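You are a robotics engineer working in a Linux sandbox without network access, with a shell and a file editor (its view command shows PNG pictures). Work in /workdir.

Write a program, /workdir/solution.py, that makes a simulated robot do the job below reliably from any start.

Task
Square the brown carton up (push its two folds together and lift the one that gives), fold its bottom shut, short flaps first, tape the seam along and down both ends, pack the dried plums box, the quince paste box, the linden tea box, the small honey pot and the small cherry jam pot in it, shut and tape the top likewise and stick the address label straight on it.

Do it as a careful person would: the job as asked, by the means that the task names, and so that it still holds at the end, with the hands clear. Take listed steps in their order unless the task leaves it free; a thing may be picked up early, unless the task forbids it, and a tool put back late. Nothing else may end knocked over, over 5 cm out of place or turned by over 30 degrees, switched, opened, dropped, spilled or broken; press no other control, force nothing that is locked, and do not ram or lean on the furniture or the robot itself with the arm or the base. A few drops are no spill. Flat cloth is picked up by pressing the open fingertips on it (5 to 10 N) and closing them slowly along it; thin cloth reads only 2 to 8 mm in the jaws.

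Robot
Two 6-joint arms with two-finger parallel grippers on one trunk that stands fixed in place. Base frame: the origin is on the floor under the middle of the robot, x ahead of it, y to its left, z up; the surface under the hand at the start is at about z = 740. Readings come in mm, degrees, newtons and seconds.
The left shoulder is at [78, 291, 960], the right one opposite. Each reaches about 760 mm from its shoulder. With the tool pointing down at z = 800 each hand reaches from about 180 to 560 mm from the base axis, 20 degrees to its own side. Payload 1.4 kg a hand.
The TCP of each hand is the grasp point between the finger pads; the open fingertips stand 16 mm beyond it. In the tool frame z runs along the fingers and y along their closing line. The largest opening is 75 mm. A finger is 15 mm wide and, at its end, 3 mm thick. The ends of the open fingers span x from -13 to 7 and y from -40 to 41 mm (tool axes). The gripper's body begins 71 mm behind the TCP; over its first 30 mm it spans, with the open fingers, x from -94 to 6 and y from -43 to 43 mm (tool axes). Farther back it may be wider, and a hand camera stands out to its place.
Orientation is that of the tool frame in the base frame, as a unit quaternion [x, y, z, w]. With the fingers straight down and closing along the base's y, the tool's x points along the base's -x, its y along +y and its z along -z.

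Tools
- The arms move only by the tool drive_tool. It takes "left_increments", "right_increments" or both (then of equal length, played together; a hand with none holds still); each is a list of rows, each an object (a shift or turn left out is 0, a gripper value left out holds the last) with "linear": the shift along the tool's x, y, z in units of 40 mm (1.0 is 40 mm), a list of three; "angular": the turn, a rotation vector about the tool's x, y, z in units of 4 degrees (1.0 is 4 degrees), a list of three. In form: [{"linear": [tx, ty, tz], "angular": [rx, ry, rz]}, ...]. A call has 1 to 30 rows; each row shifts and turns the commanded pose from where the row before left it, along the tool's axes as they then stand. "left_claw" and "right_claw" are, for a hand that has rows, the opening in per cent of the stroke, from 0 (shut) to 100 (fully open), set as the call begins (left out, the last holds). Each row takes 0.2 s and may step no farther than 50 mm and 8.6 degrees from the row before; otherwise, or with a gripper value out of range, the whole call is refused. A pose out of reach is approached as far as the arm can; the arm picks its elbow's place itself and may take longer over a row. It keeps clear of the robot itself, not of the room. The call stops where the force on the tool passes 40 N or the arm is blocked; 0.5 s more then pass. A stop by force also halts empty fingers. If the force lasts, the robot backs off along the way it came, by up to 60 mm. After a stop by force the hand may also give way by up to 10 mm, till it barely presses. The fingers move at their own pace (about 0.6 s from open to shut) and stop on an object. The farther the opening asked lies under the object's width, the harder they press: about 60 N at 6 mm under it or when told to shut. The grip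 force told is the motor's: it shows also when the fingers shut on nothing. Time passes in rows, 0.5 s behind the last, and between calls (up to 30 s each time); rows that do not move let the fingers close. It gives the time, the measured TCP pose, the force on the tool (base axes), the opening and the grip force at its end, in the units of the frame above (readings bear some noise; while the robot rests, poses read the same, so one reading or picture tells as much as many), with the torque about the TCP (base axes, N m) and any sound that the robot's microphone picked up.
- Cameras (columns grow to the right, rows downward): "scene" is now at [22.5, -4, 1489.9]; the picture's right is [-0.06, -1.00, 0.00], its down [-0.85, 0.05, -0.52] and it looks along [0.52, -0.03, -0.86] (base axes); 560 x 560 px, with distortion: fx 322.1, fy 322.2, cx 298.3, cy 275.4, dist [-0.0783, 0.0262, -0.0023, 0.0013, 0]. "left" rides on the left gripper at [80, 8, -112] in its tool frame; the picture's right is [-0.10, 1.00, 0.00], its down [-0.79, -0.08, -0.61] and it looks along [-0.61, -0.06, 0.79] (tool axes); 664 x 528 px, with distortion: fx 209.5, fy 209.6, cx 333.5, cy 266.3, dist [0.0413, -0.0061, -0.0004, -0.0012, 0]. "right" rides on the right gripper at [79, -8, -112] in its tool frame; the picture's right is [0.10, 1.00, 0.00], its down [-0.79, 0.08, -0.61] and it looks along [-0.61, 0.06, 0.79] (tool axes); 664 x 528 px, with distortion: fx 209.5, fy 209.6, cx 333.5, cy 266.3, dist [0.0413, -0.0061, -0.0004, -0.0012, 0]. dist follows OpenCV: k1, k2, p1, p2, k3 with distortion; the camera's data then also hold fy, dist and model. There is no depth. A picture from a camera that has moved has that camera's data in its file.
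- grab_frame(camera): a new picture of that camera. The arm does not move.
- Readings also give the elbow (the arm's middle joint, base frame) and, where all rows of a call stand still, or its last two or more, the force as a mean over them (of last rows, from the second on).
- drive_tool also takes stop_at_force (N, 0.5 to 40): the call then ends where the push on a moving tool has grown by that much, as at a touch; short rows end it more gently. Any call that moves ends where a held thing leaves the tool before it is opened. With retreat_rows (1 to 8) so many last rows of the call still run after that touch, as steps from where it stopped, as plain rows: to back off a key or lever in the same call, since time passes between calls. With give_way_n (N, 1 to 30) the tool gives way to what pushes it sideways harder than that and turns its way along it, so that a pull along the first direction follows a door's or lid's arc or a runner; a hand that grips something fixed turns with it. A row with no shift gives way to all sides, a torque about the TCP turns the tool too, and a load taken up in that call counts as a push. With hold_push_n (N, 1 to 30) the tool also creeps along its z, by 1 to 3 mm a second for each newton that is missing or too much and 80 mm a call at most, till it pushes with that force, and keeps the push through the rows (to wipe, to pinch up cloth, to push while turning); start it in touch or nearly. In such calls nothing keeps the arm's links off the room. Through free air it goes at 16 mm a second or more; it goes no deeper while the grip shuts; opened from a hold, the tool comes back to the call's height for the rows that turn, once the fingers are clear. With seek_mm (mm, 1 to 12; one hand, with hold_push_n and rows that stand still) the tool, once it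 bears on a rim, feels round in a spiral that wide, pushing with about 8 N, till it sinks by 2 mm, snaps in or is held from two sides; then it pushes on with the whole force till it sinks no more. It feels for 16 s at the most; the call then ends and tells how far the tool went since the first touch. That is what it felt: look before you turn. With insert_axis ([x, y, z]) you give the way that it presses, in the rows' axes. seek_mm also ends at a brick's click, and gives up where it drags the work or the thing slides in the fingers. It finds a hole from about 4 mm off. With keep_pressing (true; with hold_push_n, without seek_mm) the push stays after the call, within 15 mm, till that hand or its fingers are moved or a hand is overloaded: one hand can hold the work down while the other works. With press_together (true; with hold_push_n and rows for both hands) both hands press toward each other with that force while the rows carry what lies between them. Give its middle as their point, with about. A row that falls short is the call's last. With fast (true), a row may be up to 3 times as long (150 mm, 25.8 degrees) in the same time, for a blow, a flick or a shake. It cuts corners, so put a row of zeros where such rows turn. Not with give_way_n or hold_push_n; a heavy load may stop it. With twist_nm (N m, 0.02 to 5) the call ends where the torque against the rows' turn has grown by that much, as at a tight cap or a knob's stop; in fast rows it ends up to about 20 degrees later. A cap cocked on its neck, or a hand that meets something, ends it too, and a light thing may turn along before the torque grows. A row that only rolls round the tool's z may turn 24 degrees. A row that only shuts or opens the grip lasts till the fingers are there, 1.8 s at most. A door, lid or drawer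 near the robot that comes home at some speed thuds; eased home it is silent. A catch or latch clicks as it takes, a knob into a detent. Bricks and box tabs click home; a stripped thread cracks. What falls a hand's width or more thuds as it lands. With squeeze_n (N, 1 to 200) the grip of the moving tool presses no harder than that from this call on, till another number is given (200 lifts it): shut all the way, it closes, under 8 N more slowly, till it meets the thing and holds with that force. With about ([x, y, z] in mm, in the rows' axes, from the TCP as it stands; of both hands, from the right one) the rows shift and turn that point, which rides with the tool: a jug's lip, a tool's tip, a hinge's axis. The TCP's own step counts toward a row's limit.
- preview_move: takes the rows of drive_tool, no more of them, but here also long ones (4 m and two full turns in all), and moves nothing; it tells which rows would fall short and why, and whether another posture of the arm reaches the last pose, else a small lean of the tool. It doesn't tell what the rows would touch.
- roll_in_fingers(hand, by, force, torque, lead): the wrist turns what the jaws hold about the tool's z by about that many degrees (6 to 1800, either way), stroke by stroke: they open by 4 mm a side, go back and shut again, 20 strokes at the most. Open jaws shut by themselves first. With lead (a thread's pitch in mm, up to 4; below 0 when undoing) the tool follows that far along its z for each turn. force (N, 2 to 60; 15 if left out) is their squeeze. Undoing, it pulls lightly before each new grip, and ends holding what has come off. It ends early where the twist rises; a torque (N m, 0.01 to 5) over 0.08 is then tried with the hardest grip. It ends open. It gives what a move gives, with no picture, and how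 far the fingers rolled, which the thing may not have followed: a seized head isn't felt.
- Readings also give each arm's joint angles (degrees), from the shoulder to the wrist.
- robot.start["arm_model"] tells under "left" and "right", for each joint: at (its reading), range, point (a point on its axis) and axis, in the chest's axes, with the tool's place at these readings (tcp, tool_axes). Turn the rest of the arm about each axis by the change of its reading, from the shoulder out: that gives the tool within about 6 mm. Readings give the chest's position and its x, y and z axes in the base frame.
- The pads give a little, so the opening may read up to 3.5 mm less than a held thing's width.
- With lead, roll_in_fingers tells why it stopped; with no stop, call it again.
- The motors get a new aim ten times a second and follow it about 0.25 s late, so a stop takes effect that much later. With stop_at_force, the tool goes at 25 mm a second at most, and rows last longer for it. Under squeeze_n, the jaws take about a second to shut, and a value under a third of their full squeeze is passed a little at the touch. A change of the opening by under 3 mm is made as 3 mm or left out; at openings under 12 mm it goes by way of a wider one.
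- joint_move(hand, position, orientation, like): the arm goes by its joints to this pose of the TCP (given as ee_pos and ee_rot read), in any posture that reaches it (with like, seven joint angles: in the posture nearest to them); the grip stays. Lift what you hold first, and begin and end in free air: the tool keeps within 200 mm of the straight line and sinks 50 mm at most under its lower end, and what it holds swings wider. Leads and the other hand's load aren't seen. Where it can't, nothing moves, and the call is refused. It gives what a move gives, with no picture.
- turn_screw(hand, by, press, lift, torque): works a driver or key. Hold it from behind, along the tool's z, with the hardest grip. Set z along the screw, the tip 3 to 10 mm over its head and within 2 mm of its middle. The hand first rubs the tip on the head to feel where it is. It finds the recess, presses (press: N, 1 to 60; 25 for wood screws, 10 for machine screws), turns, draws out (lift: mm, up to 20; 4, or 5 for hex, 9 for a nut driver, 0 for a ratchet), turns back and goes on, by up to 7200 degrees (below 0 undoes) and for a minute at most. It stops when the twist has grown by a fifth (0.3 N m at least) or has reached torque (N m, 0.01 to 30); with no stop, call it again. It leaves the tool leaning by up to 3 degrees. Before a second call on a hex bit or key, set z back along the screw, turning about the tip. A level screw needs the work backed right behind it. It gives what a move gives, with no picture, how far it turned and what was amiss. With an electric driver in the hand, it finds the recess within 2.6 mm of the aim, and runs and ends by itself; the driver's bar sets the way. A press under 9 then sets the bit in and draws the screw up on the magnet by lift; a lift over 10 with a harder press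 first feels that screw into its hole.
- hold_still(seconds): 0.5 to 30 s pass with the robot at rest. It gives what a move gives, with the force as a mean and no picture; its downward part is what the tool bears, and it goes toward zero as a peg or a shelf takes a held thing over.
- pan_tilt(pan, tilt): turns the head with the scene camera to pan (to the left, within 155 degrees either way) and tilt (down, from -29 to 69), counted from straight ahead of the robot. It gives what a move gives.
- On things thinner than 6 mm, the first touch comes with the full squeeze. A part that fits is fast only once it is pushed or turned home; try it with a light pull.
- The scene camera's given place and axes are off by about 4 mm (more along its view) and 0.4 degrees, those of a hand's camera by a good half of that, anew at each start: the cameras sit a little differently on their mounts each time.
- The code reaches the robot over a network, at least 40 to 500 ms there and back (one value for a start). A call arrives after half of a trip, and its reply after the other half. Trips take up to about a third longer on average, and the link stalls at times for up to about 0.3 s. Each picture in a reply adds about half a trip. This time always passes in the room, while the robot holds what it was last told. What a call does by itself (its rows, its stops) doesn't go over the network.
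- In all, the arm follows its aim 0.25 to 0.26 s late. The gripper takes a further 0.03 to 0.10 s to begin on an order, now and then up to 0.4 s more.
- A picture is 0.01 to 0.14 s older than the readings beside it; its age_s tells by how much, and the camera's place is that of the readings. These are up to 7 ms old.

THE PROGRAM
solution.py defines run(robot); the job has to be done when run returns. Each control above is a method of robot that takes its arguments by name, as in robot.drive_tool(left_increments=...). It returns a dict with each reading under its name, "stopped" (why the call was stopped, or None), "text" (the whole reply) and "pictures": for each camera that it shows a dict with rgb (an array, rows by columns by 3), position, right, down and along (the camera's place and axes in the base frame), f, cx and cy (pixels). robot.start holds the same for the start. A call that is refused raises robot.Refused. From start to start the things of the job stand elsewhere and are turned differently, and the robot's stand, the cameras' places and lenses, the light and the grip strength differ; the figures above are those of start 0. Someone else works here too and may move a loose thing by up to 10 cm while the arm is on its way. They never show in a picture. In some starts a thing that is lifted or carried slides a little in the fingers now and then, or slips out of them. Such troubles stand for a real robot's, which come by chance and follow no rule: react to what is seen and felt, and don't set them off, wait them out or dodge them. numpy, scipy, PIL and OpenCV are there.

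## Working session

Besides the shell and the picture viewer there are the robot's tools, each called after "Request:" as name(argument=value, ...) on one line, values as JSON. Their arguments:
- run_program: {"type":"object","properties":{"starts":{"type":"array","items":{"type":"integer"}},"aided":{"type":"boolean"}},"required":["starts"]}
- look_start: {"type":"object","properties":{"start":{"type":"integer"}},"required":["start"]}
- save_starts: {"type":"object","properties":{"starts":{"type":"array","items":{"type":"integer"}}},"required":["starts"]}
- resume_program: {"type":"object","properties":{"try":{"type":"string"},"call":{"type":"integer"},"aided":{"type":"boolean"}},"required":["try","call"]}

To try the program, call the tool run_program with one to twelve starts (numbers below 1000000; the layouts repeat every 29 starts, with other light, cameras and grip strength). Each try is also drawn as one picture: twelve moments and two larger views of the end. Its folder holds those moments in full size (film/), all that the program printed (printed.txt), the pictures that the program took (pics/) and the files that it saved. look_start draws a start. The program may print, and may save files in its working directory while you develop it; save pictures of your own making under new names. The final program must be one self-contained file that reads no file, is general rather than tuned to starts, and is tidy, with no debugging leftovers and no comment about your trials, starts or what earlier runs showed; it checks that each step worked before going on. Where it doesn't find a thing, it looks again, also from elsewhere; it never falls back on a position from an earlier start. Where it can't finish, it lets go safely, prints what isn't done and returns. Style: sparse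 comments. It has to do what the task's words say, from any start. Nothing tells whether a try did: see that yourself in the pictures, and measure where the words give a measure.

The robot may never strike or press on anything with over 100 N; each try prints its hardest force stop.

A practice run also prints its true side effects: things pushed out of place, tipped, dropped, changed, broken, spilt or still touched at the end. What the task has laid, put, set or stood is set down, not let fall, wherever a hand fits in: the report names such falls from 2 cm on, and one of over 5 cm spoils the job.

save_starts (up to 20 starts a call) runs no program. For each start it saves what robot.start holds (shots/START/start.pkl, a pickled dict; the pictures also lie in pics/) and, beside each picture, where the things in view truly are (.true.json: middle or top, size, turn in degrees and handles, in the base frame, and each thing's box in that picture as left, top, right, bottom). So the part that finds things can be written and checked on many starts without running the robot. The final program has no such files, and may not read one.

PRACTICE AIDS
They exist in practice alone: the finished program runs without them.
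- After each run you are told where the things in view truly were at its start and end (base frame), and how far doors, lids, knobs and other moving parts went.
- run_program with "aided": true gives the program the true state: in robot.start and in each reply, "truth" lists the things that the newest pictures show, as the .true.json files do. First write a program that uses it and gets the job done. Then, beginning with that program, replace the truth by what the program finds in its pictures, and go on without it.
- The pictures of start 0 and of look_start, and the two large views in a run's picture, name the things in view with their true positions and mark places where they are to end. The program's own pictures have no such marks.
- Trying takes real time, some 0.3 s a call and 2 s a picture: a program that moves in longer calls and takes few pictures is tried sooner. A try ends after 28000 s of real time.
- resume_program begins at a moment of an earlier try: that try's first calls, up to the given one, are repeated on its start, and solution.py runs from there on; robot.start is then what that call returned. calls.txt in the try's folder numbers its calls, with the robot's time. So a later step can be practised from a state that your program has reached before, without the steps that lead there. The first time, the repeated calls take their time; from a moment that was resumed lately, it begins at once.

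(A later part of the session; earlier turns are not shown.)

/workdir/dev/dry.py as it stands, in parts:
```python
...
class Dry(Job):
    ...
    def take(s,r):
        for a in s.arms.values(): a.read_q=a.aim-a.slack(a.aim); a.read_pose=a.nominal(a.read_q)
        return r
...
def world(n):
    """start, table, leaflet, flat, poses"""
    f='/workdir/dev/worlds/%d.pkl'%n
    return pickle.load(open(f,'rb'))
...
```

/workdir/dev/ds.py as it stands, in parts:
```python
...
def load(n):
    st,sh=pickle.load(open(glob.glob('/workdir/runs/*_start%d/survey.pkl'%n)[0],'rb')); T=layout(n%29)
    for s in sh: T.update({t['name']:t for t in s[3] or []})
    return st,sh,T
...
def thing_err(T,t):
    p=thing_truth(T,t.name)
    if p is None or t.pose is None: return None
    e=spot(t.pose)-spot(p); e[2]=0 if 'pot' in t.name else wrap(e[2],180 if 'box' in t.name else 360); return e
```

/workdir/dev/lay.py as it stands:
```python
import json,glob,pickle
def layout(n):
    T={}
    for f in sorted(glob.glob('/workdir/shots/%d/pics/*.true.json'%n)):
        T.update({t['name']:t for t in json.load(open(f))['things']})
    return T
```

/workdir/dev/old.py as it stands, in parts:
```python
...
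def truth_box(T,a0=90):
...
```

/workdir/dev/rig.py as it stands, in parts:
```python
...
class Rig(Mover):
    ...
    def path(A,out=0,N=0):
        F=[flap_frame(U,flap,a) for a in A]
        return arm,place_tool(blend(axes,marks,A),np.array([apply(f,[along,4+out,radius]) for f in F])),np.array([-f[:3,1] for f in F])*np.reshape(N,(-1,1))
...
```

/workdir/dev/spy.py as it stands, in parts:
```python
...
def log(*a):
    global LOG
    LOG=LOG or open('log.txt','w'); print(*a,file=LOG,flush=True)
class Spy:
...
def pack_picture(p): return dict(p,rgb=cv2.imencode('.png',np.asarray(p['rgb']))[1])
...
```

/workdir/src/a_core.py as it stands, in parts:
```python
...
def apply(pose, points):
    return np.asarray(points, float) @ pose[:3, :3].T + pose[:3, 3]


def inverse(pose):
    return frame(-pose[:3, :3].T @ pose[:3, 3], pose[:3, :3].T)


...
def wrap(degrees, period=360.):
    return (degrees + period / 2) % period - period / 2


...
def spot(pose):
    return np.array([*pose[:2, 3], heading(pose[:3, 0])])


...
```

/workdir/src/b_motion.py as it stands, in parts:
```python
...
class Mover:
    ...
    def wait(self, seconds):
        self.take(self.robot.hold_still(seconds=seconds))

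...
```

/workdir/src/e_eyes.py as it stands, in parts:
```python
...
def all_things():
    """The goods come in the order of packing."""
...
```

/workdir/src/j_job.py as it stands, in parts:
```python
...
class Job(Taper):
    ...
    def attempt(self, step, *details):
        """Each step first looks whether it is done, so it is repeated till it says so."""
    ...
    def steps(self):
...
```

```bash
cd /workdir; export OMP_NUM_THREADS=1 OPENBLAS_NUM_THREADS=1; timeout 570 python3 dev/dry.py 2>&1 | cut -c1-330
```

```text
1: FAIL sim 1286s cpu 45s calls 377
  tape the bottom                           156s cpu    4s  r=13; ! roll arms 27; put [ 545. -505.   60.]
  stick the label on                         85s cpu   12s  drag [420.  -5. 100.]; r=18; ! stick_label arms 23; TROUBLE no free way for the left hand [('stick_label', 165), ('park', 115), ('travel', 124)]
0: ok sim 1362s cpu 45s calls 396
  tape the bottom                           183s cpu    6s  carry [ 490. -135.  132.]; r=13; ! roll arms 27; put [ 470. -610.   50.]
  stick the label on                        105s cpu    6s  drag [420. -20. 100.]; r=19; ! stick_label arms 17
2: ok sim 1315s cpu 38s calls 388
  tape the bottom                           154s cpu    3s  r=13; ! roll arms 27; put [ 545. -535.   50.]
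  stick the label on                        103s cpu    8s  drag [420. -20. 100.]; r=19; ! stick_label arms 17
4: FAIL sim 8s cpu 1s calls 2
  move the dried plums box out of the way     0s cpu    0s  TROUBLE there is no room to take the dried plums box [('set_aside', 69), ('choose_grasp', 77), ('enough', 37)]
3: ok sim 1383s cpu 69s calls 406
  fold the other long flap of the top        60s cpu    2s  carry [ 475. -165.  144.]; r=11; ! turning left self -1
  stick the label on                        104s cpu    9s  drag [420. -20. 100.]; r=18; ! stick_label left address label 1; ! stick_label arms 17
6: FAIL sim 100s cpu 3s calls 32
  move the linden tea box out of the way      0s cpu    0s  TROUBLE there is no room to take the linden tea box [('set_aside', 69), ('choose_grasp', 77), ('enough', 37)]
5: ok sim 1372s cpu 51s calls 406
  tape the bottom                           181s cpu    8s  carry [ 490. -135.  132.]; r=13; ! roll arms 27; put [ 485. -460. -120.]
8: FAIL sim 131s cpu 3s calls 42
  square the carton up                        0s cpu    0s  TROUBLE there is no room to square the carton up [('square_up', 87), ('lay_out', 79), ('enough', 37)]
7: FAIL sim 1315s cpu 54s calls 385
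  tape the bottom                           159s cpu    7s  r=13; ! roll arms 27; put [ 290. -520.   10.]
  stick the label on                         86s cpu   11s  drag [435.  -5. 100.]; r=15; ! stick_label left address label 0; ! stick_label arms -12; TROUBLE no free way for the left hand [('stick_label', 165), ('park', 115), ('travel', 124)]
9: FAIL sim 1293s cpu 47s calls 382
  stand the carton up                        35s cpu    3s  ! reach left self -8; ! reach left self -4
  tape the bottom                           154s cpu    7s  r=13; ! roll arms 27; put [ 530. -475. -110.]
  stick the label on                         84s cpu   12s  drag [420. -20. 100.]; r=19; ! stick_label arms 17; TROUBLE no free way for the left hand [('stick_label', 165), ('park', 115), ('travel', 124)]
11: FAIL sim 99s cpu 3s calls 32
  square the carton up                        0s cpu    1s  TROUBLE there is no room to slide the carton [('square_up', 87), ('lay_out', 81), ('drag', 48), ('drag', 139), ('enough', 37)]
12: ok sim 1345s cpu 42s calls 397
  tape the bottom                           157s cpu    5s  r=13; ! roll arms 27; put [ 350. -505.   20.]
  stick the label on                        100s cpu    6s  drag [420. -20. 100.]; r=18; ! stick_label arms 17
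13: FAIL sim 8s cpu 0s calls 2
  find a place for the tape gun               0s cpu    0s  TROUBLE there is no room to take the tape gun [('reserve_gun_park', 48), ('choose_grasp', 77), ('enough', 37)]
10: ok sim 1307s cpu 67s calls 387
  tape the bottom                           152s cpu    6s  r=13; ! roll arms 27; put [ 530. -580.   40.]
  turn the carton over                       82s cpu   32s  drag [ 470. -120.  130.]; r=5; ! both left address label -5; ! both left address label -3
14: ok sim 1386s cpu 40s calls 405
  tape the bottom                           155s cpu    8s  r=13; ! roll arms 27; put [ 455. -430. -120.]
15: ok sim 1393s cpu 43s calls 415
  tape the bottom                           188s cpu    8s  carry [ 490. -135.  132.]; r=13; ! roll arms 27; put [ 365. -475.   30.]
16: ok sim 1403s cpu 42s calls 412
  tape the bottom                           182s cpu    8s  carry [ 490. -135.  132.]; r=13; ! roll arms 27; put [ 485. -460. -120.]
17: ok sim 1368s cpu 43s calls 397
  tape the bottom                           182s cpu    5s  carry [ 490. -135.  132.]; r=13; ! roll arms 27; put [ 545. -565.   40.]
  stick the label on                        104s cpu    7s  drag [420. -20. 100.]; r=18; ! stick_label arms 17
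```

```bash
cd /workdir; cat solution.py; ls runs/076_start12; head -20 runs/076_start12/calls.txt; cat dev/lay.py dev/mont.py; sed -n 1,60p dev/rig.py
```

```text
import sys; sys.path[:0]=['/workdir/src','/workdir/dev']
from spy import *
from e_eyes import *
class J(Eyes):
    shots=[]
    def look(s,c='scene'):
        v=super().look(c); g=s.robot.last; p=g['pictures'][c]
        s.shots.append((c,p,{h:(a.read_q,a.read_pose,a.width) for h,a in s.arms.items()},g.get('truth')))
        if c!='scene': a=s.arms[c]; log(c,gap(a.read_pose@a.lens,camera_pose(p)),p['age_s'])
        return v
def run(robot):
    t0=time.time(); b=J(Spy(robot))
    try:
        flat=b.survey(); log(spot(flat),b.left.offset,b.right.offset); b.look()
    finally:
        st=dict(robot.start); st.pop('truth',None)
        pickle.dump((st,b.shots),open('survey.pkl','wb')); print('%.0f'%(time.time()-t0))
calls.txt
film
film.png
log.txt
pics
printed.txt
solution.py
survey.pkl
1 0.2 s preview_move
2 4.3 s drive_tool
3 5.4 s joint_move
4 5.7 s preview_move
5 9.4 s drive_tool
6 10.5 s joint_move
7 11.9 s pan_tilt
8 12.3 s grab_frame
9 13.1 s grab_frame
10 13.9 s preview_move
11 18.8 s drive_tool
12 19.1 s grab_frame
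13 19.7 s preview_move
14 22.3 s drive_tool
15 22.6 s grab_frame
16 23.1 s preview_move
17 25.6 s drive_tool
18 26.0 s grab_frame
19 26.6 s preview_move
20 31.4 s drive_tool
import json,glob,pickle
def layout(n):
    T={}
    for f in sorted(glob.glob('/workdir/shots/%d/pics/*.true.json'%n)):
        T.update({t['name']:t for t in json.load(open(f))['things']})
    return T
import sys
from PIL import Image, ImageDraw
def mont(files,out,cols=3,crop=None,scale=1.0):
    ims=[Image.open(f).convert('RGB') for f in files]
    if crop: ims=[i.crop(crop) for i in ims]
    if scale!=1: ims=[i.resize((int(i.width*scale),int(i.height*scale)),Image.LANCZOS) for i in ims]
    w=max(i.width for i in ims);h=max(i.height for i in ims);cols=min(cols,len(ims))
    W=Image.new('RGB',(w*cols,h*((len(ims)+cols-1)//cols)))
    for k,(i,f) in enumerate(zip(ims,files)):
        ImageDraw.Draw(i).text((3,3),f.split('/')[-1][:-4],fill=(255,255,0))
        W.paste(i,((k%cols)*w,(k//cols)*h))
    W.save(out)
if __name__=='__main__':
    import argparse
    a=argparse.ArgumentParser();a.add_argument('f',nargs='+');a.add_argument('-c',type=int,default=3);a.add_argument('-s',type=float,default=1);a.add_argument('-b');a.add_argument('-o',default='/workdir/dev/m.png')
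    a=a.parse_args();mont(a.f,a.o,a.c,tuple(map(int,a.b.split(','))) if a.b else None,a.s)
"""dev wrapper round Mover: logging, truth, resume state, dry runs"""
import sys,pickle,glob,traceback; sys.path[:0]=['/workdir/src','/workdir/dev']
from c_stroke import *
np.set_printoptions(precision=1,suppress=True,linewidth=190)
LOG=open('log.txt','w')
def log(*a): print(*a,file=LOG,flush=True)
CAL={'left':([0.07,-0.24,1.23,-1.04,1.12,5.24],[-1.8,-1.9,0,-0.05,-0.39,0.03]),'right':([-0.16,-0.6,1.43,-1.2,0.25,6.6],[2.3,-1.5,-4,0.06,0.09,0.09])}
def P(x,y,z,yaw=0,pitch=0,roll=0): return frame([x,y,z],turn(Z,yaw)@turn(Y,-pitch)@DOWN@turn(Z,roll))
def tip(T,t=(0,0,15)): return T@frame(-np.array(t,float))
class Rig(Mover):
    dry=None; states=[]; truth={}
    def __init__(s,robot):
        real=robot.start
        if 'arm_model' not in real or 'left' not in real.get('pictures',{}): robot.start=pickle.load(open('/workdir/shots/12/start.pkl','rb'))
        super().__init__(robot); robot.start=s.reply=real; s.mem={}; s.n=0; s.k=0
        for h,a in s.arms.items():
            a.offset=np.array(CAL[h][0]); a.lens=nudge(a.lens,np.array(CAL[h][1])); a.read(real); a.reset()
        rec=s.dry[0] if s.dry else None
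        if real['time']>0 and not s.dry:
            for f in sorted(glob.glob('/workdir/runs/*/state.pkl'))[::-1]:
                r=[r for r in pickle.load(open(f,'rb')) if abs(r[0]-real['time'])<.06 and np.allclose(r[1],list(real['left_ee_pos'])+list(real['right_ee_pos']),atol=.5)]
                if r: rec=r[-1]; log('resumed',f); break
            else: raise Trouble('no state')
        if rec:
            arms,s.mem=pickle.loads(rec[2])
            for h in SIDES: vars(s.arms[h]).update(vars(arms[h]))
        s.blocks=s.mem.setdefault('blocks',s.blocks)
        s.world(real.get('truth') or [])
    def world(s,truth):
        for t in truth:
            if 'size' in t and 'centre' in t and not t['name'].startswith(('brown','address')) and not(t['name']=='red tape gun' and s.mem.get('held')):
                if t['name']!='leaflet': s.blocks[t['name']]=[block(frame(t['centre'],turn(Z,t['yaw'])),t['size'])]
        if s.mem.get('packed'): [s.blocks.pop(n,None) for n in SLOTS]
        s.blocks.setdefault('leaflet',[block(frame([790,-50,880]),[80,420,280])])
    def keep(s,r):
        if s.dry: return
        s.states.append((r['time'],list(r['left_ee_pos'])+list(r['right_ee_pos']),pickle.dumps((s.arms,s.mem)))); pickle.dump(s.states,open('state.pkl','wb'))
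    def take(s,r):
        s.n+=1
        if s.dry:
            for a in s.arms.values(): a.read_q=a.aim-a.offset; a.read_pose=a.forward(a.read_q)
            return r
        super().take(r); s.keep(r)
        extra=[l for l in r['text'].split('\n') if not l.startswith(('left_','right_','time','chest','head','left joints','right joints','stops so far')) and l]
        if extra and not(getattr(s,'mute',0) and all(e.startswith('heard') for e in extra)): log('   TEXT',*extra)
        if 'out of reach' in r['text']: raise Trouble('fell short')
        return r
    def drive(s,paths,leads=None,**k):
        n=max(map(len,paths.values())); B={}
        for a in s.arms.values():
            B[a]=a.balls(np.array(padded(paths.get(a,[a.aim]),n))-a.offset+np.array(padded((leads or {}).get(a,[a.lead]),n)))
        o=['%s self %.0f'%(a.side,d) for a in paths for d in[s.self_room(B[a]).min()] if d<0]
        d=ball_distance(*B.values()).min(); o+=['arms %.0f'%d]*int(d<30)
        for a in paths:
            b=a.balls(paths[a])
            o+=['%s %s %.0f'%(a.side,nm,d) for nm,bl in s.blocks.items() if nm not in('carton','table',*SLOTS) for d in [min(box_distance(b,*x).min() for x in bl)] if d<3]
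        if o: (print if s.dry else log)('WARN line',[f for f in traceback.extract_stack() if f.filename.endswith('solution.py')][-1].lineno,*o)
        ok=super().drive(paths,leads,**k)
        if not ok: s.keep(s.reply)
        return ok
```

```bash
cd /workdir; ls runs/076_start12/pics | head -8; ls runs/076_start12/pics | wc -l; df -h /workdir | tail -1; du -sh runs; cat runs/076_start12/pics/$(ls runs/076_start12/pics | grep json | sed -n 4p) | cut -c1-600; ls runs/074_start12/pics | head -5; head -3 runs/074_start12/calls.txt; cat dev/steps.py | sed -n 1,98p | cut -c1-220
```

```text
000_left.json
000_left.png
000_right.json
000_right.png
000_scene.json
000_scene.png
010_scene.json
010_scene.png
50
/dev/vda        252G  3.5G   78G   5% /
2.0G	runs
{"position": [25.7, -0.1, 1493.2], "right": [-0.0011, -1.0, 0.0], "down": [-0.8295, 0.0009, -0.5585], "along": [0.5585, -0.0006, -0.8295], "f": 272.8, "cx": 298.3, "cy": 275.4, "fy": 272.8, "dist": [-0.0783, 0.0262, -0.0023, 0.0013, 0], "model": "radial", "age_s": 0.027}
1138_scene.json
1138_scene.png
1143_scene.json
1143_scene.png
1144_left.json
1 3.5 s drive_tool
2 7.6 s drive_tool
3 9.2 s drive_tool
from rig0 import *
def tip(T,t=(0,0,15)): return T@frame(-np.array(t,float))
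def kframe(b):
    t={x['name']:x for x in b.robot.start['truth']}['brown carton']
    return frame([*t['centre'][:2],740],turn(Z,t['yaw']+90))
def box(b,cams=('scene',)):
    """true carton frame: origin mid box, x to right wall, y to front wall, z to top"""
    T={}
    if getattr(b,'dry',0) and 'B' in b.mem: b.a=b.mem['a']; return b.mem['B']
    if getattr(b,'dry',0) and 'K' in b.mem: b.a=60; return b.mem['K']@frame([0,0,75],np.c_[-Y,-Z,X])
    for c in cams: b.look(c); T.update(b.truth)
    a=next(t['now'] for n,t in T.items() if n.endswith(('left wall','right wall'))) if any(n.endswith(('left wall','right wall')) for n in T) else 90
    c,s=np.cos(np.radians(a)),np.sin(np.radians(a)); k=146.5+3.5*c
    mid={'front':np.array([0,73.25]),'back':np.array([k*c,73.25-k*s]),'left':np.array([-108.25+k*c/2,73.25-k*s/2]),'right':np.array([108.25+k*c/2,73.25-k*s/2])}
    P_,Q=[],[]
    for n,t in T.items():
        w=n.split()
        if n=='brown carton': P_.append([0,73.25,0]); Q.append(t['centre'])
        elif n=='brown carton inside': P_.append([0,-3,-45]); Q.append(t['top'])
        elif n.endswith('wall'): P_.append([*mid[w[2]],0]); Q.append(t['centre'])
        elif n.endswith('flap'): P_.append([*mid[w[2]],(51 if w[2] in('front','back') else 47)*(1 if w[3]=='top' else -1)]); Q.append(t['pivot'])
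    P_,Q=np.array(P_),np.array(Q); R,res=Rotation.align_vectors(Q-Q.mean(0),P_-P_.mean(0)); R=R.as_matrix()
    B=frame(Q.mean(0)-R@P_.mean(0),R)
    log(b.n,'  BOX a=%.1f'%a,B[:3,3],'x',(B[:3,0]*100).round(),'z',(B[:3,2]*100).round(),'res %.1f'%(res/len(Q)**.5),' '.join('%s_%s=%.0f'%(n.split()[2][:2],n.split()[3][0],t['now']) for n,t in sorted(T.items()) if 'flap
    b.a=b.mem['a']=a; b.mem['B']=B; return B
def kfrom(B): return frame([*apply(B,[0,73.25,0])[:2],740],turn(Z,heading(B[:3,0])+90))
def drag(b,h,K,K2,N=6):
    at=lambda K,z=0:tip(K@frame([0,-50,10+z],turn(Y,-20)@DOWN))
    b.jgo(h,at(K,100)); b.go(h,at(K,8),at(K),mm=12)
    k=h[0].upper(); P_=lambda p,F:b.push(**{k:p,'F'+k:F})
    P_([at(K)]*3,np.outer([.4,.7,1],-Z*N))
    d=unit(K2[:3,3]-K[:3,3]); P_(line(at(K),at(K2),6),-Z*N+d*N*.4); P_([at(K2)]*2,-Z*N*.5); P_(line(at(K2),at(K2,100),15),0)
def sqL(K,a,out=0,z=0): return K@tip(frame([0,113+out,z-2+np.interp(a,[60,115],[0,2])],turn(X,-np.interp(a,[0,60,120],[30,30,58]))@DOWN))
def sqR(K,a,out=0,z=0):
    t=np.radians(a); R=turn(X,np.interp(a,[8,30,90],[6,6,-18]))@turn(Y,-np.interp(a,[10,70],[0,20]))@DOWN
    return K@tip(frame([0,-110-150*np.cos(t)-out,150*np.sin(t)+6+z],R),(0,6,15-np.interp(a,[2,60],[12,10])))
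def sqF(K,a):
    t=np.radians(a); d=np.array([0,220+150*np.cos(t),-150*np.sin(t)]); F=np.interp(a,[8,17,30,45,60,90],[22,15,8.5,5.5,4.2,3.2])
    return K[:3,:3]@(unit(d)*F-Z*np.interp(a,[20,60,90],[0,1.2,6]))
def sqgo(b,K,A,D=-Z*4):
    F=np.array([sqF(K,a) for a in A])
    b.push([sqL(K,a) for a in A],[sqR(K,a) for a in A],D-F*[1,1,0],F)
def square(b,K):
    up=frame([0,0,90]); D=-Z*4; t=np.linspace(0,1,6)[1:]; y=K[:3,1]
    b.grip('left',0); b.grip('right',0)
    b.jgo('left',up@sqL(K,2,6)); b.jgo('right',up@sqR(K,2,12))
    b.go('left',sqL(K,2,6,15),sqL(K,2,6,2)); b.go('right',sqR(K,2,12,15),sqR(K,2,12,2))
    b.push(L=[sqL(K,2,6)]*3,FL=np.outer([.4,.7,1],D))
    b.push([sqL(K,2,6-6*s) for s in t],[sqR(K,2,12-12*s) for s in t],D,0)
    F=np.outer(np.linspace(0,22,11)[1:],y)
    b.push([sqL(K,2)]*10,[sqR(K,2)]*10,D-F,F)
    sqgo(b,K,np.arange(3,10.1,1)); box(b)
    sqgo(b,K,np.arange(11,30.1,1.5)); box(b)
    sqgo(b,K,np.arange(32,60.1,2)); box(b)
ROLLER=np.array([206,-33,0.])
def gframe(b):
    t={x['name']:x for x in b.robot.start['truth']}['red tape gun']
    return frame(t['centre'],turn(Z,t['yaw']))@frame([-66.7,-17.7,0])
GRIP=frame([12,0,-3],turn(Y,-35)@DOWN)
def pickgun(b,G,GRIP=GRIP):
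    T=G@GRIP; a=b.right
    b.jgo('right',frame([0,0,110])@T); b.go('right',T@frame([0,0,-50]),T,mm=12,rest=4); b.grip('right',0)
    a.weight=4.2; a.middle=apply(inverse(GRIP),[100,10,0])
    b.go('right',frame([0,0,20])@T,mm=4); b.go('right',frame([0,0,200])@T,rest=5)
def gunpose(p,th,out=-90,GRIP=GRIP):
    z=level(out); return frame(p,np.c_[-Z,np.cross(z,-Z),z]@turn(Z,-th))@frame(-ROLLER)@GRIP
BACK=frame([25,0,-3],turn(Y,-20)@DOWN@turn(Z,180))
def park(b,G2,GRIP=GRIP):
    a=b.right; T=G2@GRIP
    b.go('right',frame([0,0,100])@T,mm=12); b.go('right',frame([0,0,10])@T,frame([0,0,-3])@T,mm=6); a.weight=0; b.push(R=[T]*3)
    b.grip('right',100); b.go('right',frame([0,0,170])@T); b.mem['G']=G2
def vR(K,a,w=36,back=0):
    t=np.radians(a); lean=np.interp(a,[50,100,175],[40,35,4]); l=np.radians(lean)
    d2=w*np.sin(l)/np.sin(t); d1=w*np.cos(l)+d2*np.cos(t)      # along right wall, along top
    c=np.array([0,-108-148*np.cos(t),148*np.sin(t)+4]); inner=c+[0,d1,0]
    return K@frame(inner,turn(X,lean)@turn(Y,-15)@DOWN)@frame([0,-w/2,-15-back])
def oR(K,a,d=128,out=0):
    t=np.radians(a); u=np.array([0,-np.cos(t),np.sin(t)]); n=np.array([0,-np.sin(t),-np.cos(t)])
    R=turn(X,np.interp(a,[90,110,150,175],[18,35,25,10]))@turn(Y,-20)@DOWN
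    return K@tip(frame(np.array([0,-110,2])+u*d+n*(2+out),R)), K[:3,:3]@u, K[:3,:3]@n
def mframe(B):
    y=B[:3,0]*np.sign(B[1,0]); return frame(B[:3,3],turn(Z,heading(y)-90))
def palm(M,h,g,out=0,beta=50):
    s=SIGN[h]; d=turn(Y,-g)@-Z; z=np.cos(np.radians(beta))*d-s*np.sin(np.radians(beta))*Y
    x=-s*np.cos(np.radians(beta))*Y-np.sin(np.radians(beta))*d
    return M@tip(frame([0,s*(110+out),0],np.c_[x,np.cross(z,x),z]),(6,0,15))
def flip(b,M,M2,g0=60,g1=-30,N=6,top=905):
    for h in SIDES:
        b.free(h); b.grip(h,85); b.jgo(h,frame([0,0,70])@palm(M,h,g0,50)); b.go(h,palm(M,h,g0,50),palm(M,h,g0,10))
    def mv(Ms,gs,outs,Ns,**k):
        n=max(np.size(gs),np.size(outs),np.size(Ns),len(Ms)); Ms=Ms*(n//len(Ms)); gs,outs,Ns=[np.broadcast_to(v,n) for v in(gs,outs,Ns)]
        F=np.array([m[:3,1]*f for m,f in zip(Ms,Ns)])
        b.push(*[[palm(m,h,g,o) for m,g,o in zip(Ms,gs,outs)] for h in SIDES],-F,F,**k)
    mv([M],g0,np.linspace(10,0,5),0); mv([M],g0,0,np.linspace(0,N,6)); box(b)
    U=frame([0,0,top-M[2,3]])@M; U2=frame([0,0,top-M2[2,3]])@M2
    mv(line(M,U,10),g0,0,N); box(b)
    mv([nudge(U,gap(U,U2)*t) for t in np.linspace(0,1,24)],np.linspace(g0,g1,24),0,N); box(b)
    mv(line(U2,M2,6),g1,0,N); box(b); mv([M2],g1,0,np.linspace(N,0,4)); mv([M2],g1,np.linspace(0,60,8),0)
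```

```bash
cd /workdir; cat > dev/harness.py <<'EOF'
"""sim harness: solution.py = `from harness import *` + `def run(robot): main(robot, until=...)`.
log.txt (log), marks.pkl (checkpoints: resume at the call named by 'MARK'), cases.pkl (perception cases), world.pkl"""
import sys,pickle,glob,traceback,time,os,copy; sys.path[:0]=['/workdir/src','/workdir/dev']
from spy import *
from j_job import *
from old import truth_box
from ds import thing_truth,thing_err
np.set_printoptions(precision=1,suppress=True,linewidth=190)
def append(name,x):
    with open(name,'ab') as f: pickle.dump(x,f)
def items(name):
    with open(name,'rb') as f:
        while True:
            try: yield pickle.load(f)
            except EOFError: return
def where(): return '<'.join('%s:%d'%(f.name,f.lineno) for f in traceback.extract_stack()[::-1] if '/src/' in f.filename and 'motion' not in f.filename)[:110]
def state(j): return pickle.dumps({k:v for k,v in vars(j).items() if k not in('robot','reply','scene','shots','now')})
class Dev(Job):
    shots=None; now={}
    def say(s,*a): log('%5d %5.0f'%(s.robot.n,s.robot.time),*a)
    def look(s,c='scene'):
        n=s.robot.n; v=super().look(c)
        if s.robot.n>n:
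            g=s.robot.last; s.now={t['name']:t for t in g.get('truth') or []}
            s.shot=(c,pack_picture(g['pictures'][c]),{h:(a.read_q,a.read_pose,a.width) for h,a in s.arms.items()},s.now,s.robot.n)
        if s.shots is not None: s.shots.append(s.shot)
        return v
    def case(s,kind,call,*args):
        if s.shots is not None: return call()
        shot=vars(s).pop('shot',None); before=state(s); s.shot=shot; s.shots=[]
        try: return call()
        finally: append('cases.pkl',(kind,args,before,s.shots)); s.shots=None
    def true_box(s,tag='',camera=None):
        if camera: s.look(camera)
        try: B,a,U,an=truth_box(s.now)
        except Exception: return s.say('   truth',tag,'none')
        if U is None: s.say('   truth',tag,'tube %.0f'%a,B[:3,3],'x',B[:3,0]*100,'z',B[:3,2]*100)
        else: s.say('   truth',tag,spot(U),'z %.1f skew %.0f'%(U[2,3],a-90),[an.get(f) for f in FLAPS])
    def see_box(s):
        want=spot(s.box),[round(s.angles[f]) for f in FLAPS]
        s.case('box',super().see_box); s.say('  box',spot(s.box),[round(s.angles[f]) for f in FLAPS],'expected',*want); s.true_box()
    def see_tube(s):
        want=spot(s.base); s.case('tube',super().see_tube); s.say('  tube',spot(s.base),'%.0f'%s.opening,'expected',want)
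        w=s.now.get('brown carton')
        if w: s.say('   truth base',w['centre'],'%.1f'%wrap(w['yaw']+90,180),[t['now'] for n,t in s.now.items() if n.endswith('wall')])
    def see(s,*things):
        s.case('see',lambda:Job.see(s,*things),[t.name for t in things])
        for t in things: s.say('  see',t.name,spot(t.pose),'err',thing_err(s.now,t))
    def confirm(s,arm,t):
        before=spot(t.pose); s.case('confirm',lambda:Job.confirm(s,arm,t),arm.side,t.name); s.say('  confirm',t.name,'moved',spot(t.pose)-before,'err',thing_err(s.now,t))
    def grip(s,arm,mm,**k):
        w=super().grip(arm,mm,**k)
        if mm==0 and w>.05: s.say('  grip',arm.side,w)
        return w
    def put_down(s,arm,pose): s.say('  put',arm.thing.name,spot(pose)); super().put_down(arm,pose)
    def carry(s,p): s.say('  carry',p[0],p[-1]); super().carry(p)
    def drag(s,p,*a): r=super().drag(p,*a); s.say('  drag',p[0],spot(r)); return r
    def feel(s,box,d): r=super().feel(box,d); s.say('  feel',apply(inverse(box),r[:3,3])); return r
    def lay_tape(s,*a): r=super().lay_tape(*a); s.say('  tape',a[0],r,len(s.sounds),'snap' in s.sounds); return r
    def ready(s,plan,*a):
        r=super().ready(plan,*a); s.say('  ready room %.0f'%plan(s.box)[0]); return r
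    def let_go(s):
        e=sys.exc_info()
        if e[1]: s.say('TROUBLE',repr(e[1])[:200],'<'.join('%s:%d'%(f.name,f.lineno) for f in traceback.extract_tb(e[2])[::-1] if '/src/' in f.filename)); s.troubles+=1
        if s.troubles>s.most: raise StopIteration
        super().let_go()
    def survey(s):
        r=s.case('survey',super().survey); s.say('offsets',s.left.offset,s.right.offset)
        st=copy.deepcopy({k:v for k,v in s.robot.start.items() if k!='truth'})
        for c in st['pictures'].values(): c.pop('rgb')
        pickle.dump((st,s.table,s.leaflet,s.base@inverse(LOWER_WALL),{t.name:t.pose for t in(s.gun,s.label,*s.goods)}),open('world.pkl','wb')); return r
def resumed(robot):
    r=robot.start
    for f in sorted(glob.glob('/workdir/runs/*/marks.pkl'))[::-1]:
        for t,pos,n,index,blob in items(f):
            if abs(t-r['time'])<.06 and np.allclose(pos,[*r['left_ee_pos'],*r['right_ee_pos']],atol=.3): log('resumed',f,n); return n,index,pickle.loads(blob)
    raise RuntimeError('no mark')
def main(robot,until=None,most=3,cls=None,seconds=5000,after=None):
    t0=time.time(); spy=Spy(robot); cls=cls or Dev; first=0
    if robot.start['time']>0:
        spy.n,first,saved=resumed(robot); spy.start=pickle.load(open('/workdir/shots/12/start.pkl','rb')); j=cls(spy)
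        for t,new in zip([saved['gun'],saved['label'],*saved['goods']],all_things()):
            vars(t).update({k:v for k,v in vars(new).items() if k not in vars(t) or k in('marks','body','second','tint','sign')})
        for h in SIDES: vars(saved['arms'][h]).update({k:v for k,v in vars(j.arms[h]).items() if k not in vars(saved['arms'][h])})
        vars(j).update(saved); j.take(robot.start)
    else: j=cls(spy)
    j.troubles,j.most=0,most; name=''
    def marked(index,name,step):
        def call(*a):
            if spy.time>seconds: raise StopIteration
            j.wait(.5); shot=vars(j).pop('shot',None); r=j.reply
            append('marks.pkl',(r['time'],[*r['left_ee_pos'],*r['right_ee_pos']],spy.n,index,state(j))); j.say('MARK',index,name)
            return step(*a)
        return call
    try:
        for index,(name,step,*details) in enumerate(j.steps()):
            if index<first: continue
            if until and name.startswith(until): break
            j.attempt(marked(index,name,step),*details)
        else: name='ALL DONE'
        if after: after(j)
    except StopIteration: name='GAVE UP at '+name
    except Trouble as e: name='FAILED %s: %s'%(name,e)
    except Exception: log(traceback.format_exc()); name='CRASH in '+name
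    j.say('END',name); print('%s; troubles %d; sim %.0f s, real %.0f s'%(name,j.troubles,spy.time,time.time()-t0))
EOF
cat > solution.py <<'EOF'
import sys; sys.path[:0]=['/workdir/src','/workdir/dev']
from harness import *
def run(robot): main(robot, until='fold the short', most=2)
EOF
export OMP_NUM_THREADS=1; python3 -c "import sys; sys.path[:0]=['/workdir/src','/workdir/dev']; import harness"
```

```text
(no output)
```

Request:
run_program(starts=[12,18,19,20,21,22], aided=true)

```text
start 12: the program ran to its end; ended at 596 s after 333 calls; force stops 0; side effects: none; picture: runs/077_start12/film.png
truly, at the start (base frame, mm): brown carton middle [440.0, 25.0, 742.0], turned -90.0 degrees; dried plums box middle [327.0, 244.0, 758.0], turned 77.0 degrees; brown carton inside top [395.0, 25.0, 818.0], turned -90.0 degrees; quince paste box middle [357.0, 420.0, 754.0], turned -6.0 degrees; linden tea box middle [530.0, 435.0, 760.0], turned -176.0 degrees; small honey pot middle [483.0, -488.0, 761.0], turned 83.0 degrees; small cherry jam pot middle [563.0, -473.0, 761.0], turned 130.0 degrees; address label middle [550.0, 240.0, 815.0], turned -90.0 degrees; red tape gun middle [456.0, -341.0, 769.0], turned 2.0 degrees; brown carton left bottom flap middle [355.0, 60.0, 748.0], turned to 0.0 degrees (shut 90.0, open 0.0); brown carton front bottom flap middle [351.0, 25.0, 742.0], turned to 0.0 degrees (shut 90.0, open 0.0); brown carton left wall middle [440.0, 60.0, 748.0], turned to 2.0 degrees (shut 90.0, open 0.0); brown carton right bottom flap middle [355.0, -160.0, 744.0], turned to -0.0 degrees (shut 90.0, open 0.0); brown carton left top flap middle [525.0, 60.0, 748.0], turned to 0.0 degrees (shut 90.0, open 0.0); brown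 carton back bottom flap middle [351.0, -125.0, 751.0], turned to 0.0 degrees (shut 90.0, open 0.0); label feeder middle [576.0, 240.0, 777.0], turned -90.0 degrees
truly, at the end (base frame, mm): brown carton middle [398.0, -279.0, 742.0], turned -56.0 degrees; dried plums box middle [444.0, 350.0, 758.0], turned 30.0 degrees; quince paste box middle [357.0, 420.0, 754.0], turned -6.0 degrees; linden tea box middle [530.0, 435.0, 760.0], turned -176.0 degrees; small honey pot middle [365.0, -619.0, 761.0], turned -8.0 degrees; small cherry jam pot middle [318.0, -439.0, 761.0], turned 40.0 degrees; address label middle [550.0, 240.0, 815.0], turned -90.0 degrees; brown carton back bottom flap middle [343.0, -357.0, 892.0], turned to -0.6 degrees (shut 90.0, open 0.0); brown carton right bottom flap middle [399.0, -433.0, 816.0], turned to 1.3 degrees (shut 90.0, open 0.0); brown carton back wall middle [417.0, -308.0, 892.0], turned to 103.2 degrees (shut 90.0, open 0.0); brown carton left bottom flap middle [274.0, -248.0, 817.0], turned to 0.0 degrees (shut 90.0, open 0.0); red tape gun middle [417.0, -484.0, 769.0], turned 21.0 degrees; brown carton right wall middle [470.0, -386.0, 816.0], turned to 76.8 degrees (shut 90.0, open 0.0); brown carton front bottom flap middle [324.0, -329.0, 743.0], turned to 1.2 degrees (shut 90.0, open 0.0)
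truly, parts that move: brown carton left bottom flap turns from 90 (shut) to 0 (open) degrees: 0 at the start, 0 to 0 on the way, 0 at the end; brown carton front bottom flap turns from 90 (shut) to 0 (open) degrees: 0 at the start, 0 to 1.2 on the way, 1.2 at the end; brown carton left wall turns from 90 (shut) to 0 (open) degrees: 2 at the start, 2 to 135 on the way, 82.4 at the end; brown carton right bottom flap turns from 90 (shut) to 0 (open) degrees: -0 at the start, -0 to 1.3 on the way, 1.3 at the end; brown carton left top flap turns from 90 (shut) to 0 (open) degrees: 0 at the start, 0 to 1.7 on the way, 1.4 at the end; brown carton back bottom flap turns from 90 (shut) to 0 (open) degrees: 0 at the start, -2.3 to 0 on the way, -0.6 at the end; brown carton right wall turns from 90 (shut) to 0 (open) degrees: 2 at the start, 2 to 135 on the way, 76.8 at the end; brown carton back wall turns from 90 (shut) to 0 (open) degrees: 178 at the start, 45 to 178 on the way, 103.2 at the end
GAVE UP at stand the carton up; troubles 3; sim 595 s, real 566 s

start 18: the program ran to its end; ended at 542 s after 307 calls; force stops 0; side effects: none; picture: runs/077_start18/film.png
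truly, at the start (base frame, mm): brown carton middle [430.0, 60.0, 742.0], turned -80.0 degrees; dried plums box middle [628.0, 38.0, 758.0], turned -55.0 degrees; brown carton inside top [386.0, 53.0, 818.0], turned -80.0 degrees; quince paste box middle [426.0, 465.0, 754.0], turned -122.0 degrees; linden tea box middle [344.0, 299.0, 760.0], turned -22.0 degrees; small honey pot middle [377.0, -461.0, 761.0], turned -104.0 degrees; small cherry jam pot middle [670.0, -117.0, 761.0], turned -149.0 degrees; address label middle [492.0, 284.0, 815.0], turned -52.0 degrees; label feeder middle [512.0, 300.0, 777.0], turned -52.0 degrees; brown carton left wall middle [423.0, 95.0, 748.0], turned to 2.0 degrees (shut 90.0, open 0.0); brown carton left bottom flap middle [340.0, 80.0, 748.0], turned to 0.0 degrees (shut 90.0, open 0.0); brown carton left top flap middle [507.0, 110.0, 748.0], turned to 0.0 degrees (shut 90.0, open 0.0); brown carton front bottom flap middle [342.0, 45.0, 742.0], turned to 0.0 degrees (shut 90.0, open 0.0); brown carton front top flap middle [517.0, 76.0, 742.0], turned to 0.0 degrees (shut 90.0, open 0.0); red tape gun middle [455.0, -268.0, 769.0], turned -3.0 degrees; brown carton back wall middle [456.0, -87.0, 751.0], turned to 178.0 degrees (shut 90.0, open 0.0)
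truly, at the end (base frame, mm): brown carton middle [338.0, -45.0, 866.0], turned -81.0 degrees; dried plums box middle [393.0, 374.0, 758.0], turned -31.0 degrees; brown carton inside top [414.0, -33.0, 911.0], turned -81.0 degrees; quince paste box middle [426.0, 465.0, 754.0], turned -122.0 degrees; linden tea box middle [344.0, 299.0, 760.0], turned -22.0 degrees; small honey pot middle [423.0, -571.0, 761.0], turned 171.0 degrees; small cherry jam pot middle [350.0, -575.0, 761.0], turned -152.0 degrees; address label middle [492.0, 284.0, 815.0], turned -52.0 degrees; red tape gun middle [374.0, -469.0, 769.0], turned 20.0 degrees
truly, parts that move: brown carton left wall turns from 90 (shut) to 0 (open) degrees: 2 at the start, 2 to 135 on the way, 79.8 at the end; brown carton left bottom flap turns from 90 (shut) to 0 (open) degrees: 0 at the start, 0 to 0 on the way, 0 at the end; brown carton left top flap turns from 90 (shut) to 0 (open) degrees: 0 at the start, 0 to 1.2 on the way, 1.2 at the end; brown carton front bottom flap turns from 90 (shut) to 0 (open) degrees: 0 at the start, 0 to 0.6 on the way, 0.6 at the end; brown carton front top flap turns from 90 (shut) to 0 (open) degrees: 0 at the start, 0 to 0.1 on the way, 0.1 at the end; brown carton back wall turns from 90 (shut) to 0 (open) degrees: 178 at the start, 45 to 178 on the way, 100.2 at the end; brown carton right bottom flap turns from 90 (shut) to 0 (open) degrees: -0 at the start, -0 to -0 on the way, -0 at the end; brown carton back bottom flap turns from 90 (shut) to 0 (open) degrees: 0 at the start, -15.8 to 8.9 on the way, 0.9 at the end
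/workdir/dev/old.py:14: UserWarning: Optimal rotation is not uniquely or poorly defined for the given sets of vectors.
  P,Q=np.array(P),np.array(Q); R=Rotation.align_vectors(Q-Q.mean(0),P-P.mean(0))[0].as_matrix()
fold the short flaps of the bottom; troubles 0; sim 542 s, real 528 s

start 19: the program ran to its end; ended at 550 s after 347 calls; force stops 0; side effects: none; picture: runs/077_start19/film.png
truly, at the start (base frame, mm): brown carton middle [454.0, 14.0, 742.0], turned -103.0 degrees; dried plums box middle [419.0, 219.0, 758.0], turned -165.0 degrees; brown carton inside top [411.0, 24.0, 818.0], turned -103.0 degrees; quince paste box middle [356.0, 320.0, 754.0], turned 167.0 degrees; linden tea box middle [579.0, 419.0, 760.0], turned 75.0 degrees; small honey pot middle [421.0, -495.0, 761.0], turned -119.0 degrees; small cherry jam pot middle [539.0, -537.0, 761.0], turned -174.0 degrees; address label middle [573.0, 237.0, 815.0], turned -59.0 degrees; red tape gun middle [495.0, -351.0, 769.0], turned 0.0 degrees; brown carton right wall middle [414.0, -167.0, 744.0], turned to 2.0 degrees (shut 90.0, open 0.0); brown carton right bottom flap middle [331.0, -148.0, 744.0], turned to -0.0 degrees (shut 90.0, open 0.0); brown carton right top flap middle [497.0, -185.0, 744.0], turned to -0.0 degrees (shut 90.0, open 0.0); brown carton back wall middle [422.0, -132.0, 751.0], turned to 178.0 degrees (shut 90.0, open 0.0); label feeder middle [595.0, 251.0, 777.0], turned -59.0 degrees; brown carton back bottom flap middle [335.0, -113.0, 751.0], turned to 0.0 degrees (shut 90.0, open 0.0); brown carton back top flap middle [508.0, -152.0, 751.0], turned to 0.0 degrees (shut 90.0, open 0.0)
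truly, at the end (base frame, mm): brown carton middle [341.0, -38.0, 866.0], turned -84.0 degrees; dried plums box middle [459.0, 349.0, 758.0], turned -90.0 degrees; brown carton inside top [417.0, -30.0, 911.0], turned -84.0 degrees; quince paste box middle [356.0, 320.0, 754.0], turned 167.0 degrees; linden tea box middle [579.0, 419.0, 760.0], turned 75.0 degrees; small honey pot middle [421.0, -495.0, 761.0], turned -119.0 degrees; small cherry jam pot middle [383.0, -573.0, 761.0], turned -116.0 degrees; address label middle [573.0, 237.0, 815.0], turned -59.0 degrees
truly, parts that move: brown carton right wall turns from 90 (shut) to 0 (open) degrees: 2 at the start, 2 to 134.4 on the way, 82 at the end; brown carton right bottom flap turns from 90 (shut) to 0 (open) degrees: -0 at the start, -0 to -0 on the way, -0 at the end; brown carton right top flap turns from 90 (shut) to 0 (open) degrees: -0 at the start, -0 to -0 on the way, -0 at the end; brown carton back wall turns from 90 (shut) to 0 (open) degrees: 178 at the start, 45.6 to 178 on the way, 98 at the end; brown carton back bottom flap turns from 90 (shut) to 0 (open) degrees: 0 at the start, -18.5 to 10.3 on the way, 0.6 at the end; brown carton back top flap turns from 90 (shut) to 0 (open) degrees: 0 at the start, 0 to 0 on the way, 0 at the end; brown carton left wall turns from 90 (shut) to 0 (open) degrees: 2 at the start, 2 to 134.4 on the way, 82 at the end; brown carton front top flap turns from 90 (shut) to 0 (open) degrees: 0 at the start, 0 to 0.1 on the way, 0.1 at the end
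/workdir/dev/old.py:14: UserWarning: Optimal rotation is not uniquely or poorly defined for the given sets of vectors.
  P,Q=np.array(P),np.array(Q); R=Rotation.align_vectors(Q-Q.mean(0),P-P.mean(0))[0].as_matrix()
fold the short flaps of the bottom; troubles 1; sim 550 s, real 542 s

start 20: the program ran to its end; ended at 595 s after 338 calls; force stops 0; side effects: none; picture: runs/077_start20/film.png
truly, at the start (base frame, mm): dried plums box middle [330.0, 182.0, 758.0], turned -84.0 degrees; brown carton inside top [552.0, 24.0, 818.0], turned -169.0 degrees; quince paste box middle [322.0, 408.0, 754.0], turned 123.0 degrees; linden tea box middle [468.0, 495.0, 760.0], turned -5.0 degrees; small honey pot middle [321.0, -427.0, 761.0], turned -59.0 degrees; small cherry jam pot middle [548.0, -443.0, 761.0], turned 47.0 degrees; address label middle [550.0, 290.0, 815.0], turned -90.0 degrees; brown carton back bottom flap middle [396.0, 40.0, 751.0], turned to 0.0 degrees (shut 90.0, open 0.0); brown carton right bottom flap middle [363.0, 29.0, 744.0], turned to -0.0 degrees (shut 90.0, open 0.0); label feeder middle [576.0, 290.0, 777.0], turned -90.0 degrees; red tape gun middle [455.0, -291.0, 769.0], turned 2.0 degrees; brown carton front bottom flap middle [544.0, 68.0, 742.0], turned to 0.0 degrees (shut 90.0, open 0.0); brown carton back wall middle [413.0, -48.0, 751.0], turned to 178.0 degrees (shut 90.0, open 0.0); brown carton right wall middle [378.0, -54.0, 744.0], turned to 2.0 degrees (shut 90.0, open 0.0); brown carton left bottom flap middle [579.0, 70.0, 748.0], turned to 0.0 degrees (shut 90.0, open 0.0); brown carton left wall middle [595.0, -13.0, 748.0], turned to 2.0 degrees (shut 90.0, open 0.0)
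truly, at the end (base frame, mm): dried plums box middle [410.0, 349.0, 758.0], turned 61.0 degrees; brown carton inside top [341.0, 48.0, 818.0], turned -77.0 degrees; quince paste box middle [322.0, 408.0, 754.0], turned 123.0 degrees; small cherry jam pot middle [456.0, -417.0, 761.0], turned 16.0 degrees; address label middle [550.0, 290.0, 815.0], turned -90.0 degrees; brown carton left wall middle [376.0, 92.0, 748.0], turned to 2.0 degrees (shut 90.0, open 0.0); brown carton back wall middle [417.0, -89.0, 751.0], turned to 178.0 degrees (shut 90.0, open 0.0); brown carton right bottom flap middle [342.0, -142.0, 744.0], turned to -0.0 degrees (shut 90.0, open 0.0); brown carton left bottom flap middle [294.0, 73.0, 748.0], turned to 0.3 degrees (shut 90.0, open 0.0); brown carton left top flap middle [459.0, 110.0, 748.0], turned to 0.0 degrees (shut 90.0, open 0.0); brown carton back bottom flap middle [331.0, -108.0, 751.0], turned to 0.0 degrees (shut 90.0, open 0.0); brown carton front bottom flap middle [298.0, 38.0, 742.0], turned to 0.0 degrees (shut 90.0, open 0.0); brown carton front top flap middle [471.0, 77.0, 742.0], turned to 0.0 degrees (shut 90.0, open 0.0); brown carton back top flap middle [504.0, -69.0, 751.0], turned to 0.4 degrees (shut 90.0, open 0.0); label feeder middle [576.0, 290.0, 777.0], turned -90.0 degrees; red tape gun middle [571.0, -479.0, 769.0], turned 50.0 degrees
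truly, parts that move: brown carton back bottom flap turns from 90 (shut) to 0 (open) degrees: 0 at the start, 0 to 0 on the way, 0 at the end; brown carton right bottom flap turns from 90 (shut) to 0 (open) degrees: -0 at the start, -0 to -0 on the way, -0 at the end; brown carton front bottom flap turns from 90 (shut) to 0 (open) degrees: 0 at the start, 0 to 0 on the way, 0 at the end; brown carton back wall turns from 90 (shut) to 0 (open) degrees: 178 at the start, 178 to 178 on the way, 178 at the end; brown carton right wall turns from 90 (shut) to 0 (open) degrees: 2 at the start, 2 to 2 on the way, 2 at the end; brown carton left bottom flap turns from 90 (shut) to 0 (open) degrees: 0 at the start, 0 to 0.4 on the way, 0.3 at the end; brown carton left wall turns from 90 (shut) to 0 (open) degrees: 2 at the start, 2 to 2 on the way, 2 at the end; brown carton right top flap turns from 90 (shut) to 0 (open) degrees: -0 at the start, -0.1 to -0 on the way, -0 at the end
FAILED square the carton up: it does not come out right; troubles 0; sim 594 s, real 531 s

start 21: the program ran to its end; ended at 529 s after 305 calls; force stops 0; side effects: none; picture: runs/077_start21/film.png
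truly, at the start (base frame, mm): brown carton middle [402.0, 90.0, 742.0], turned -58.0 degrees; dried plums box middle [392.0, 307.0, 758.0], turned 111.0 degrees; brown carton inside top [364.0, 66.0, 818.0], turned -58.0 degrees; quince paste box middle [647.0, 463.0, 754.0], turned -134.0 degrees; linden tea box middle [386.0, 567.0, 760.0], turned 12.0 degrees; small honey pot middle [322.0, -353.0, 761.0], turned -58.0 degrees; small cherry jam pot middle [447.0, -396.0, 761.0], turned -163.0 degrees; address label middle [500.0, 323.0, 815.0], turned -89.0 degrees; red tape gun middle [469.0, -224.0, 769.0], turned -6.0 degrees; brown carton right bottom flap middle [427.0, -112.0, 744.0], turned to -0.0 degrees (shut 90.0, open 0.0); brown carton back bottom flap middle [405.0, -84.0, 751.0], turned to 0.0 degrees (shut 90.0, open 0.0); label feeder middle [526.0, 323.0, 777.0], turned -89.0 degrees
truly, at the end (base frame, mm): brown carton middle [314.0, -62.0, 866.0], turned -81.0 degrees; dried plums box middle [362.0, 344.0, 758.0], turned 120.0 degrees; brown carton inside top [390.0, -51.0, 911.0], turned -81.0 degrees; quince paste box middle [453.0, 469.0, 754.0], turned -178.0 degrees; linden tea box middle [386.0, 567.0, 760.0], turned 12.0 degrees; small honey pot middle [322.0, -353.0, 761.0], turned -58.0 degrees; small cherry jam pot middle [447.0, -396.0, 761.0], turned -163.0 degrees; address label middle [500.0, 323.0, 815.0], turned -89.0 degrees; brown carton right bottom flap middle [407.0, -170.0, 951.0], turned to -0.0 degrees (shut 90.0, open 0.0)
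truly, parts that move: brown carton right bottom flap turns from 90 (shut) to 0 (open) degrees: -0 at the start, -0 to -0 on the way, -0 at the end; brown carton back bottom flap turns from 90 (shut) to 0 (open) degrees: 0 at the start, -15.6 to 8.9 on the way, 0.8 at the end; brown carton left top flap turns from 90 (shut) to 0 (open) degrees: 0 at the start, 0 to 1.4 on the way, 1.4 at the end; brown carton front top flap turns from 90 (shut) to 0 (open) degrees: 0 at the start, 0 to 0.3 on the way, 0.3 at the end; brown carton left wall turns from 90 (shut) to 0 (open) degrees: 2 at the start, 2 to 135 on the way, 83.4 at the end; brown carton back top flap turns from 90 (shut) to 0 (open) degrees: 0 at the start, 0 to 0.8 on the way, 0.8 at the end; brown carton left bottom flap turns from 90 (shut) to 0 (open) degrees: 0 at the start, 0 to 0 on the way, 0 at the end; brown carton back wall turns from 90 (shut) to 0 (open) degrees: 178 at the start, 45 to 178 on the way, 96.6 at the end
fold the short flaps of the bottom; troubles 0; sim 529 s, real 507 s

start 22: the program ran to its end; ended at 709 s after 385 calls; force stops 0; side effects: none; picture: runs/077_start22/film.png
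truly, at the start (base frame, mm): brown carton middle [424.0, 102.0, 742.0], turned -79.0 degrees; dried plums box middle [616.0, 484.0, 758.0], turned 60.0 degrees; brown carton inside top [380.0, 94.0, 818.0], turned -79.0 degrees; quince paste box middle [346.0, 516.0, 754.0], turned -166.0 degrees; linden tea box middle [338.0, 283.0, 760.0], turned 22.0 degrees; small honey pot middle [594.0, -412.0, 761.0], turned -9.0 degrees; small cherry jam pot middle [484.0, -415.0, 761.0], turned -17.0 degrees; address label middle [499.0, 321.0, 815.0], turned -79.0 degrees; brown carton back bottom flap middle [365.0, -62.0, 751.0], turned to 0.0 degrees (shut 90.0, open 0.0); brown carton front bottom flap middle [337.0, 85.0, 742.0], turned to 0.0 degrees (shut 90.0, open 0.0); brown carton left bottom flap middle [334.0, 121.0, 748.0], turned to 0.0 degrees (shut 90.0, open 0.0); brown carton back wall middle [452.0, -45.0, 751.0], turned to 178.0 degrees (shut 90.0, open 0.0); brown carton left wall middle [417.0, 137.0, 748.0], turned to 2.0 degrees (shut 90.0, open 0.0); brown carton back top flap middle [540.0, -28.0, 751.0], turned to 0.0 degrees (shut 90.0, open 0.0); red tape gun middle [430.0, -245.0, 769.0], turned 0.0 degrees; brown carton front top flap middle [511.0, 119.0, 742.0], turned to 0.0 degrees (shut 90.0, open 0.0)
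truly, at the end (base frame, mm): brown carton middle [351.0, -34.0, 866.0], turned -79.0 degrees; dried plums box middle [469.0, 456.0, 758.0], turned 2.0 degrees; brown carton inside top [426.0, -19.0, 911.0], turned -79.0 degrees; quince paste box middle [346.0, 516.0, 754.0], turned -166.0 degrees; linden tea box middle [333.0, 350.0, 760.0], turned -90.0 degrees; small honey pot middle [454.0, -504.0, 761.0], turned 52.0 degrees; small cherry jam pot middle [448.0, -406.0, 761.0], turned 43.0 degrees; address label middle [499.0, 321.0, 815.0], turned -79.0 degrees
truly, parts that move: brown carton back bottom flap turns from 90 (shut) to 0 (open) degrees: 0 at the start, -16.8 to 9.7 on the way, 0.7 at the end; brown carton front bottom flap turns from 90 (shut) to 0 (open) degrees: 0 at the start, 0 to 0.2 on the way, 0.2 at the end; brown carton left bottom flap turns from 90 (shut) to 0 (open) degrees: 0 at the start, 0 to 0 on the way, 0 at the end; brown carton back wall turns from 90 (shut) to 0 (open) degrees: 178 at the start, 45 to 178 on the way, 98.4 at the end; brown carton left wall turns from 90 (shut) to 0 (open) degrees: 2 at the start, 2 to 135 on the way, 81.6 at the end; brown carton back top flap turns from 90 (shut) to 0 (open) degrees: 0 at the start, 0 to 0.3 on the way, 0.3 at the end; brown carton front top flap turns from 90 (shut) to 0 (open) degrees: 0 at the start, 0 to 0.1 on the way, 0.1 at the end; brown carton left top flap turns from 90 (shut) to 0 (open) degrees: 0 at the start, 0 to 0.6 on the way, 0.6 at the end
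/workdir/dev/old.py:14: UserWarning: Optimal rotation is not uniquely or poorly defined for the given sets of vectors.
  P,Q=np.array(P),np.array(Q); R=Rotation.align_vectors(Q-Q.mean(0),P-P.mean(0))[0].as_matrix()
fold the short flaps of the bottom; troubles 1; sim 708 s, real 665 s
```

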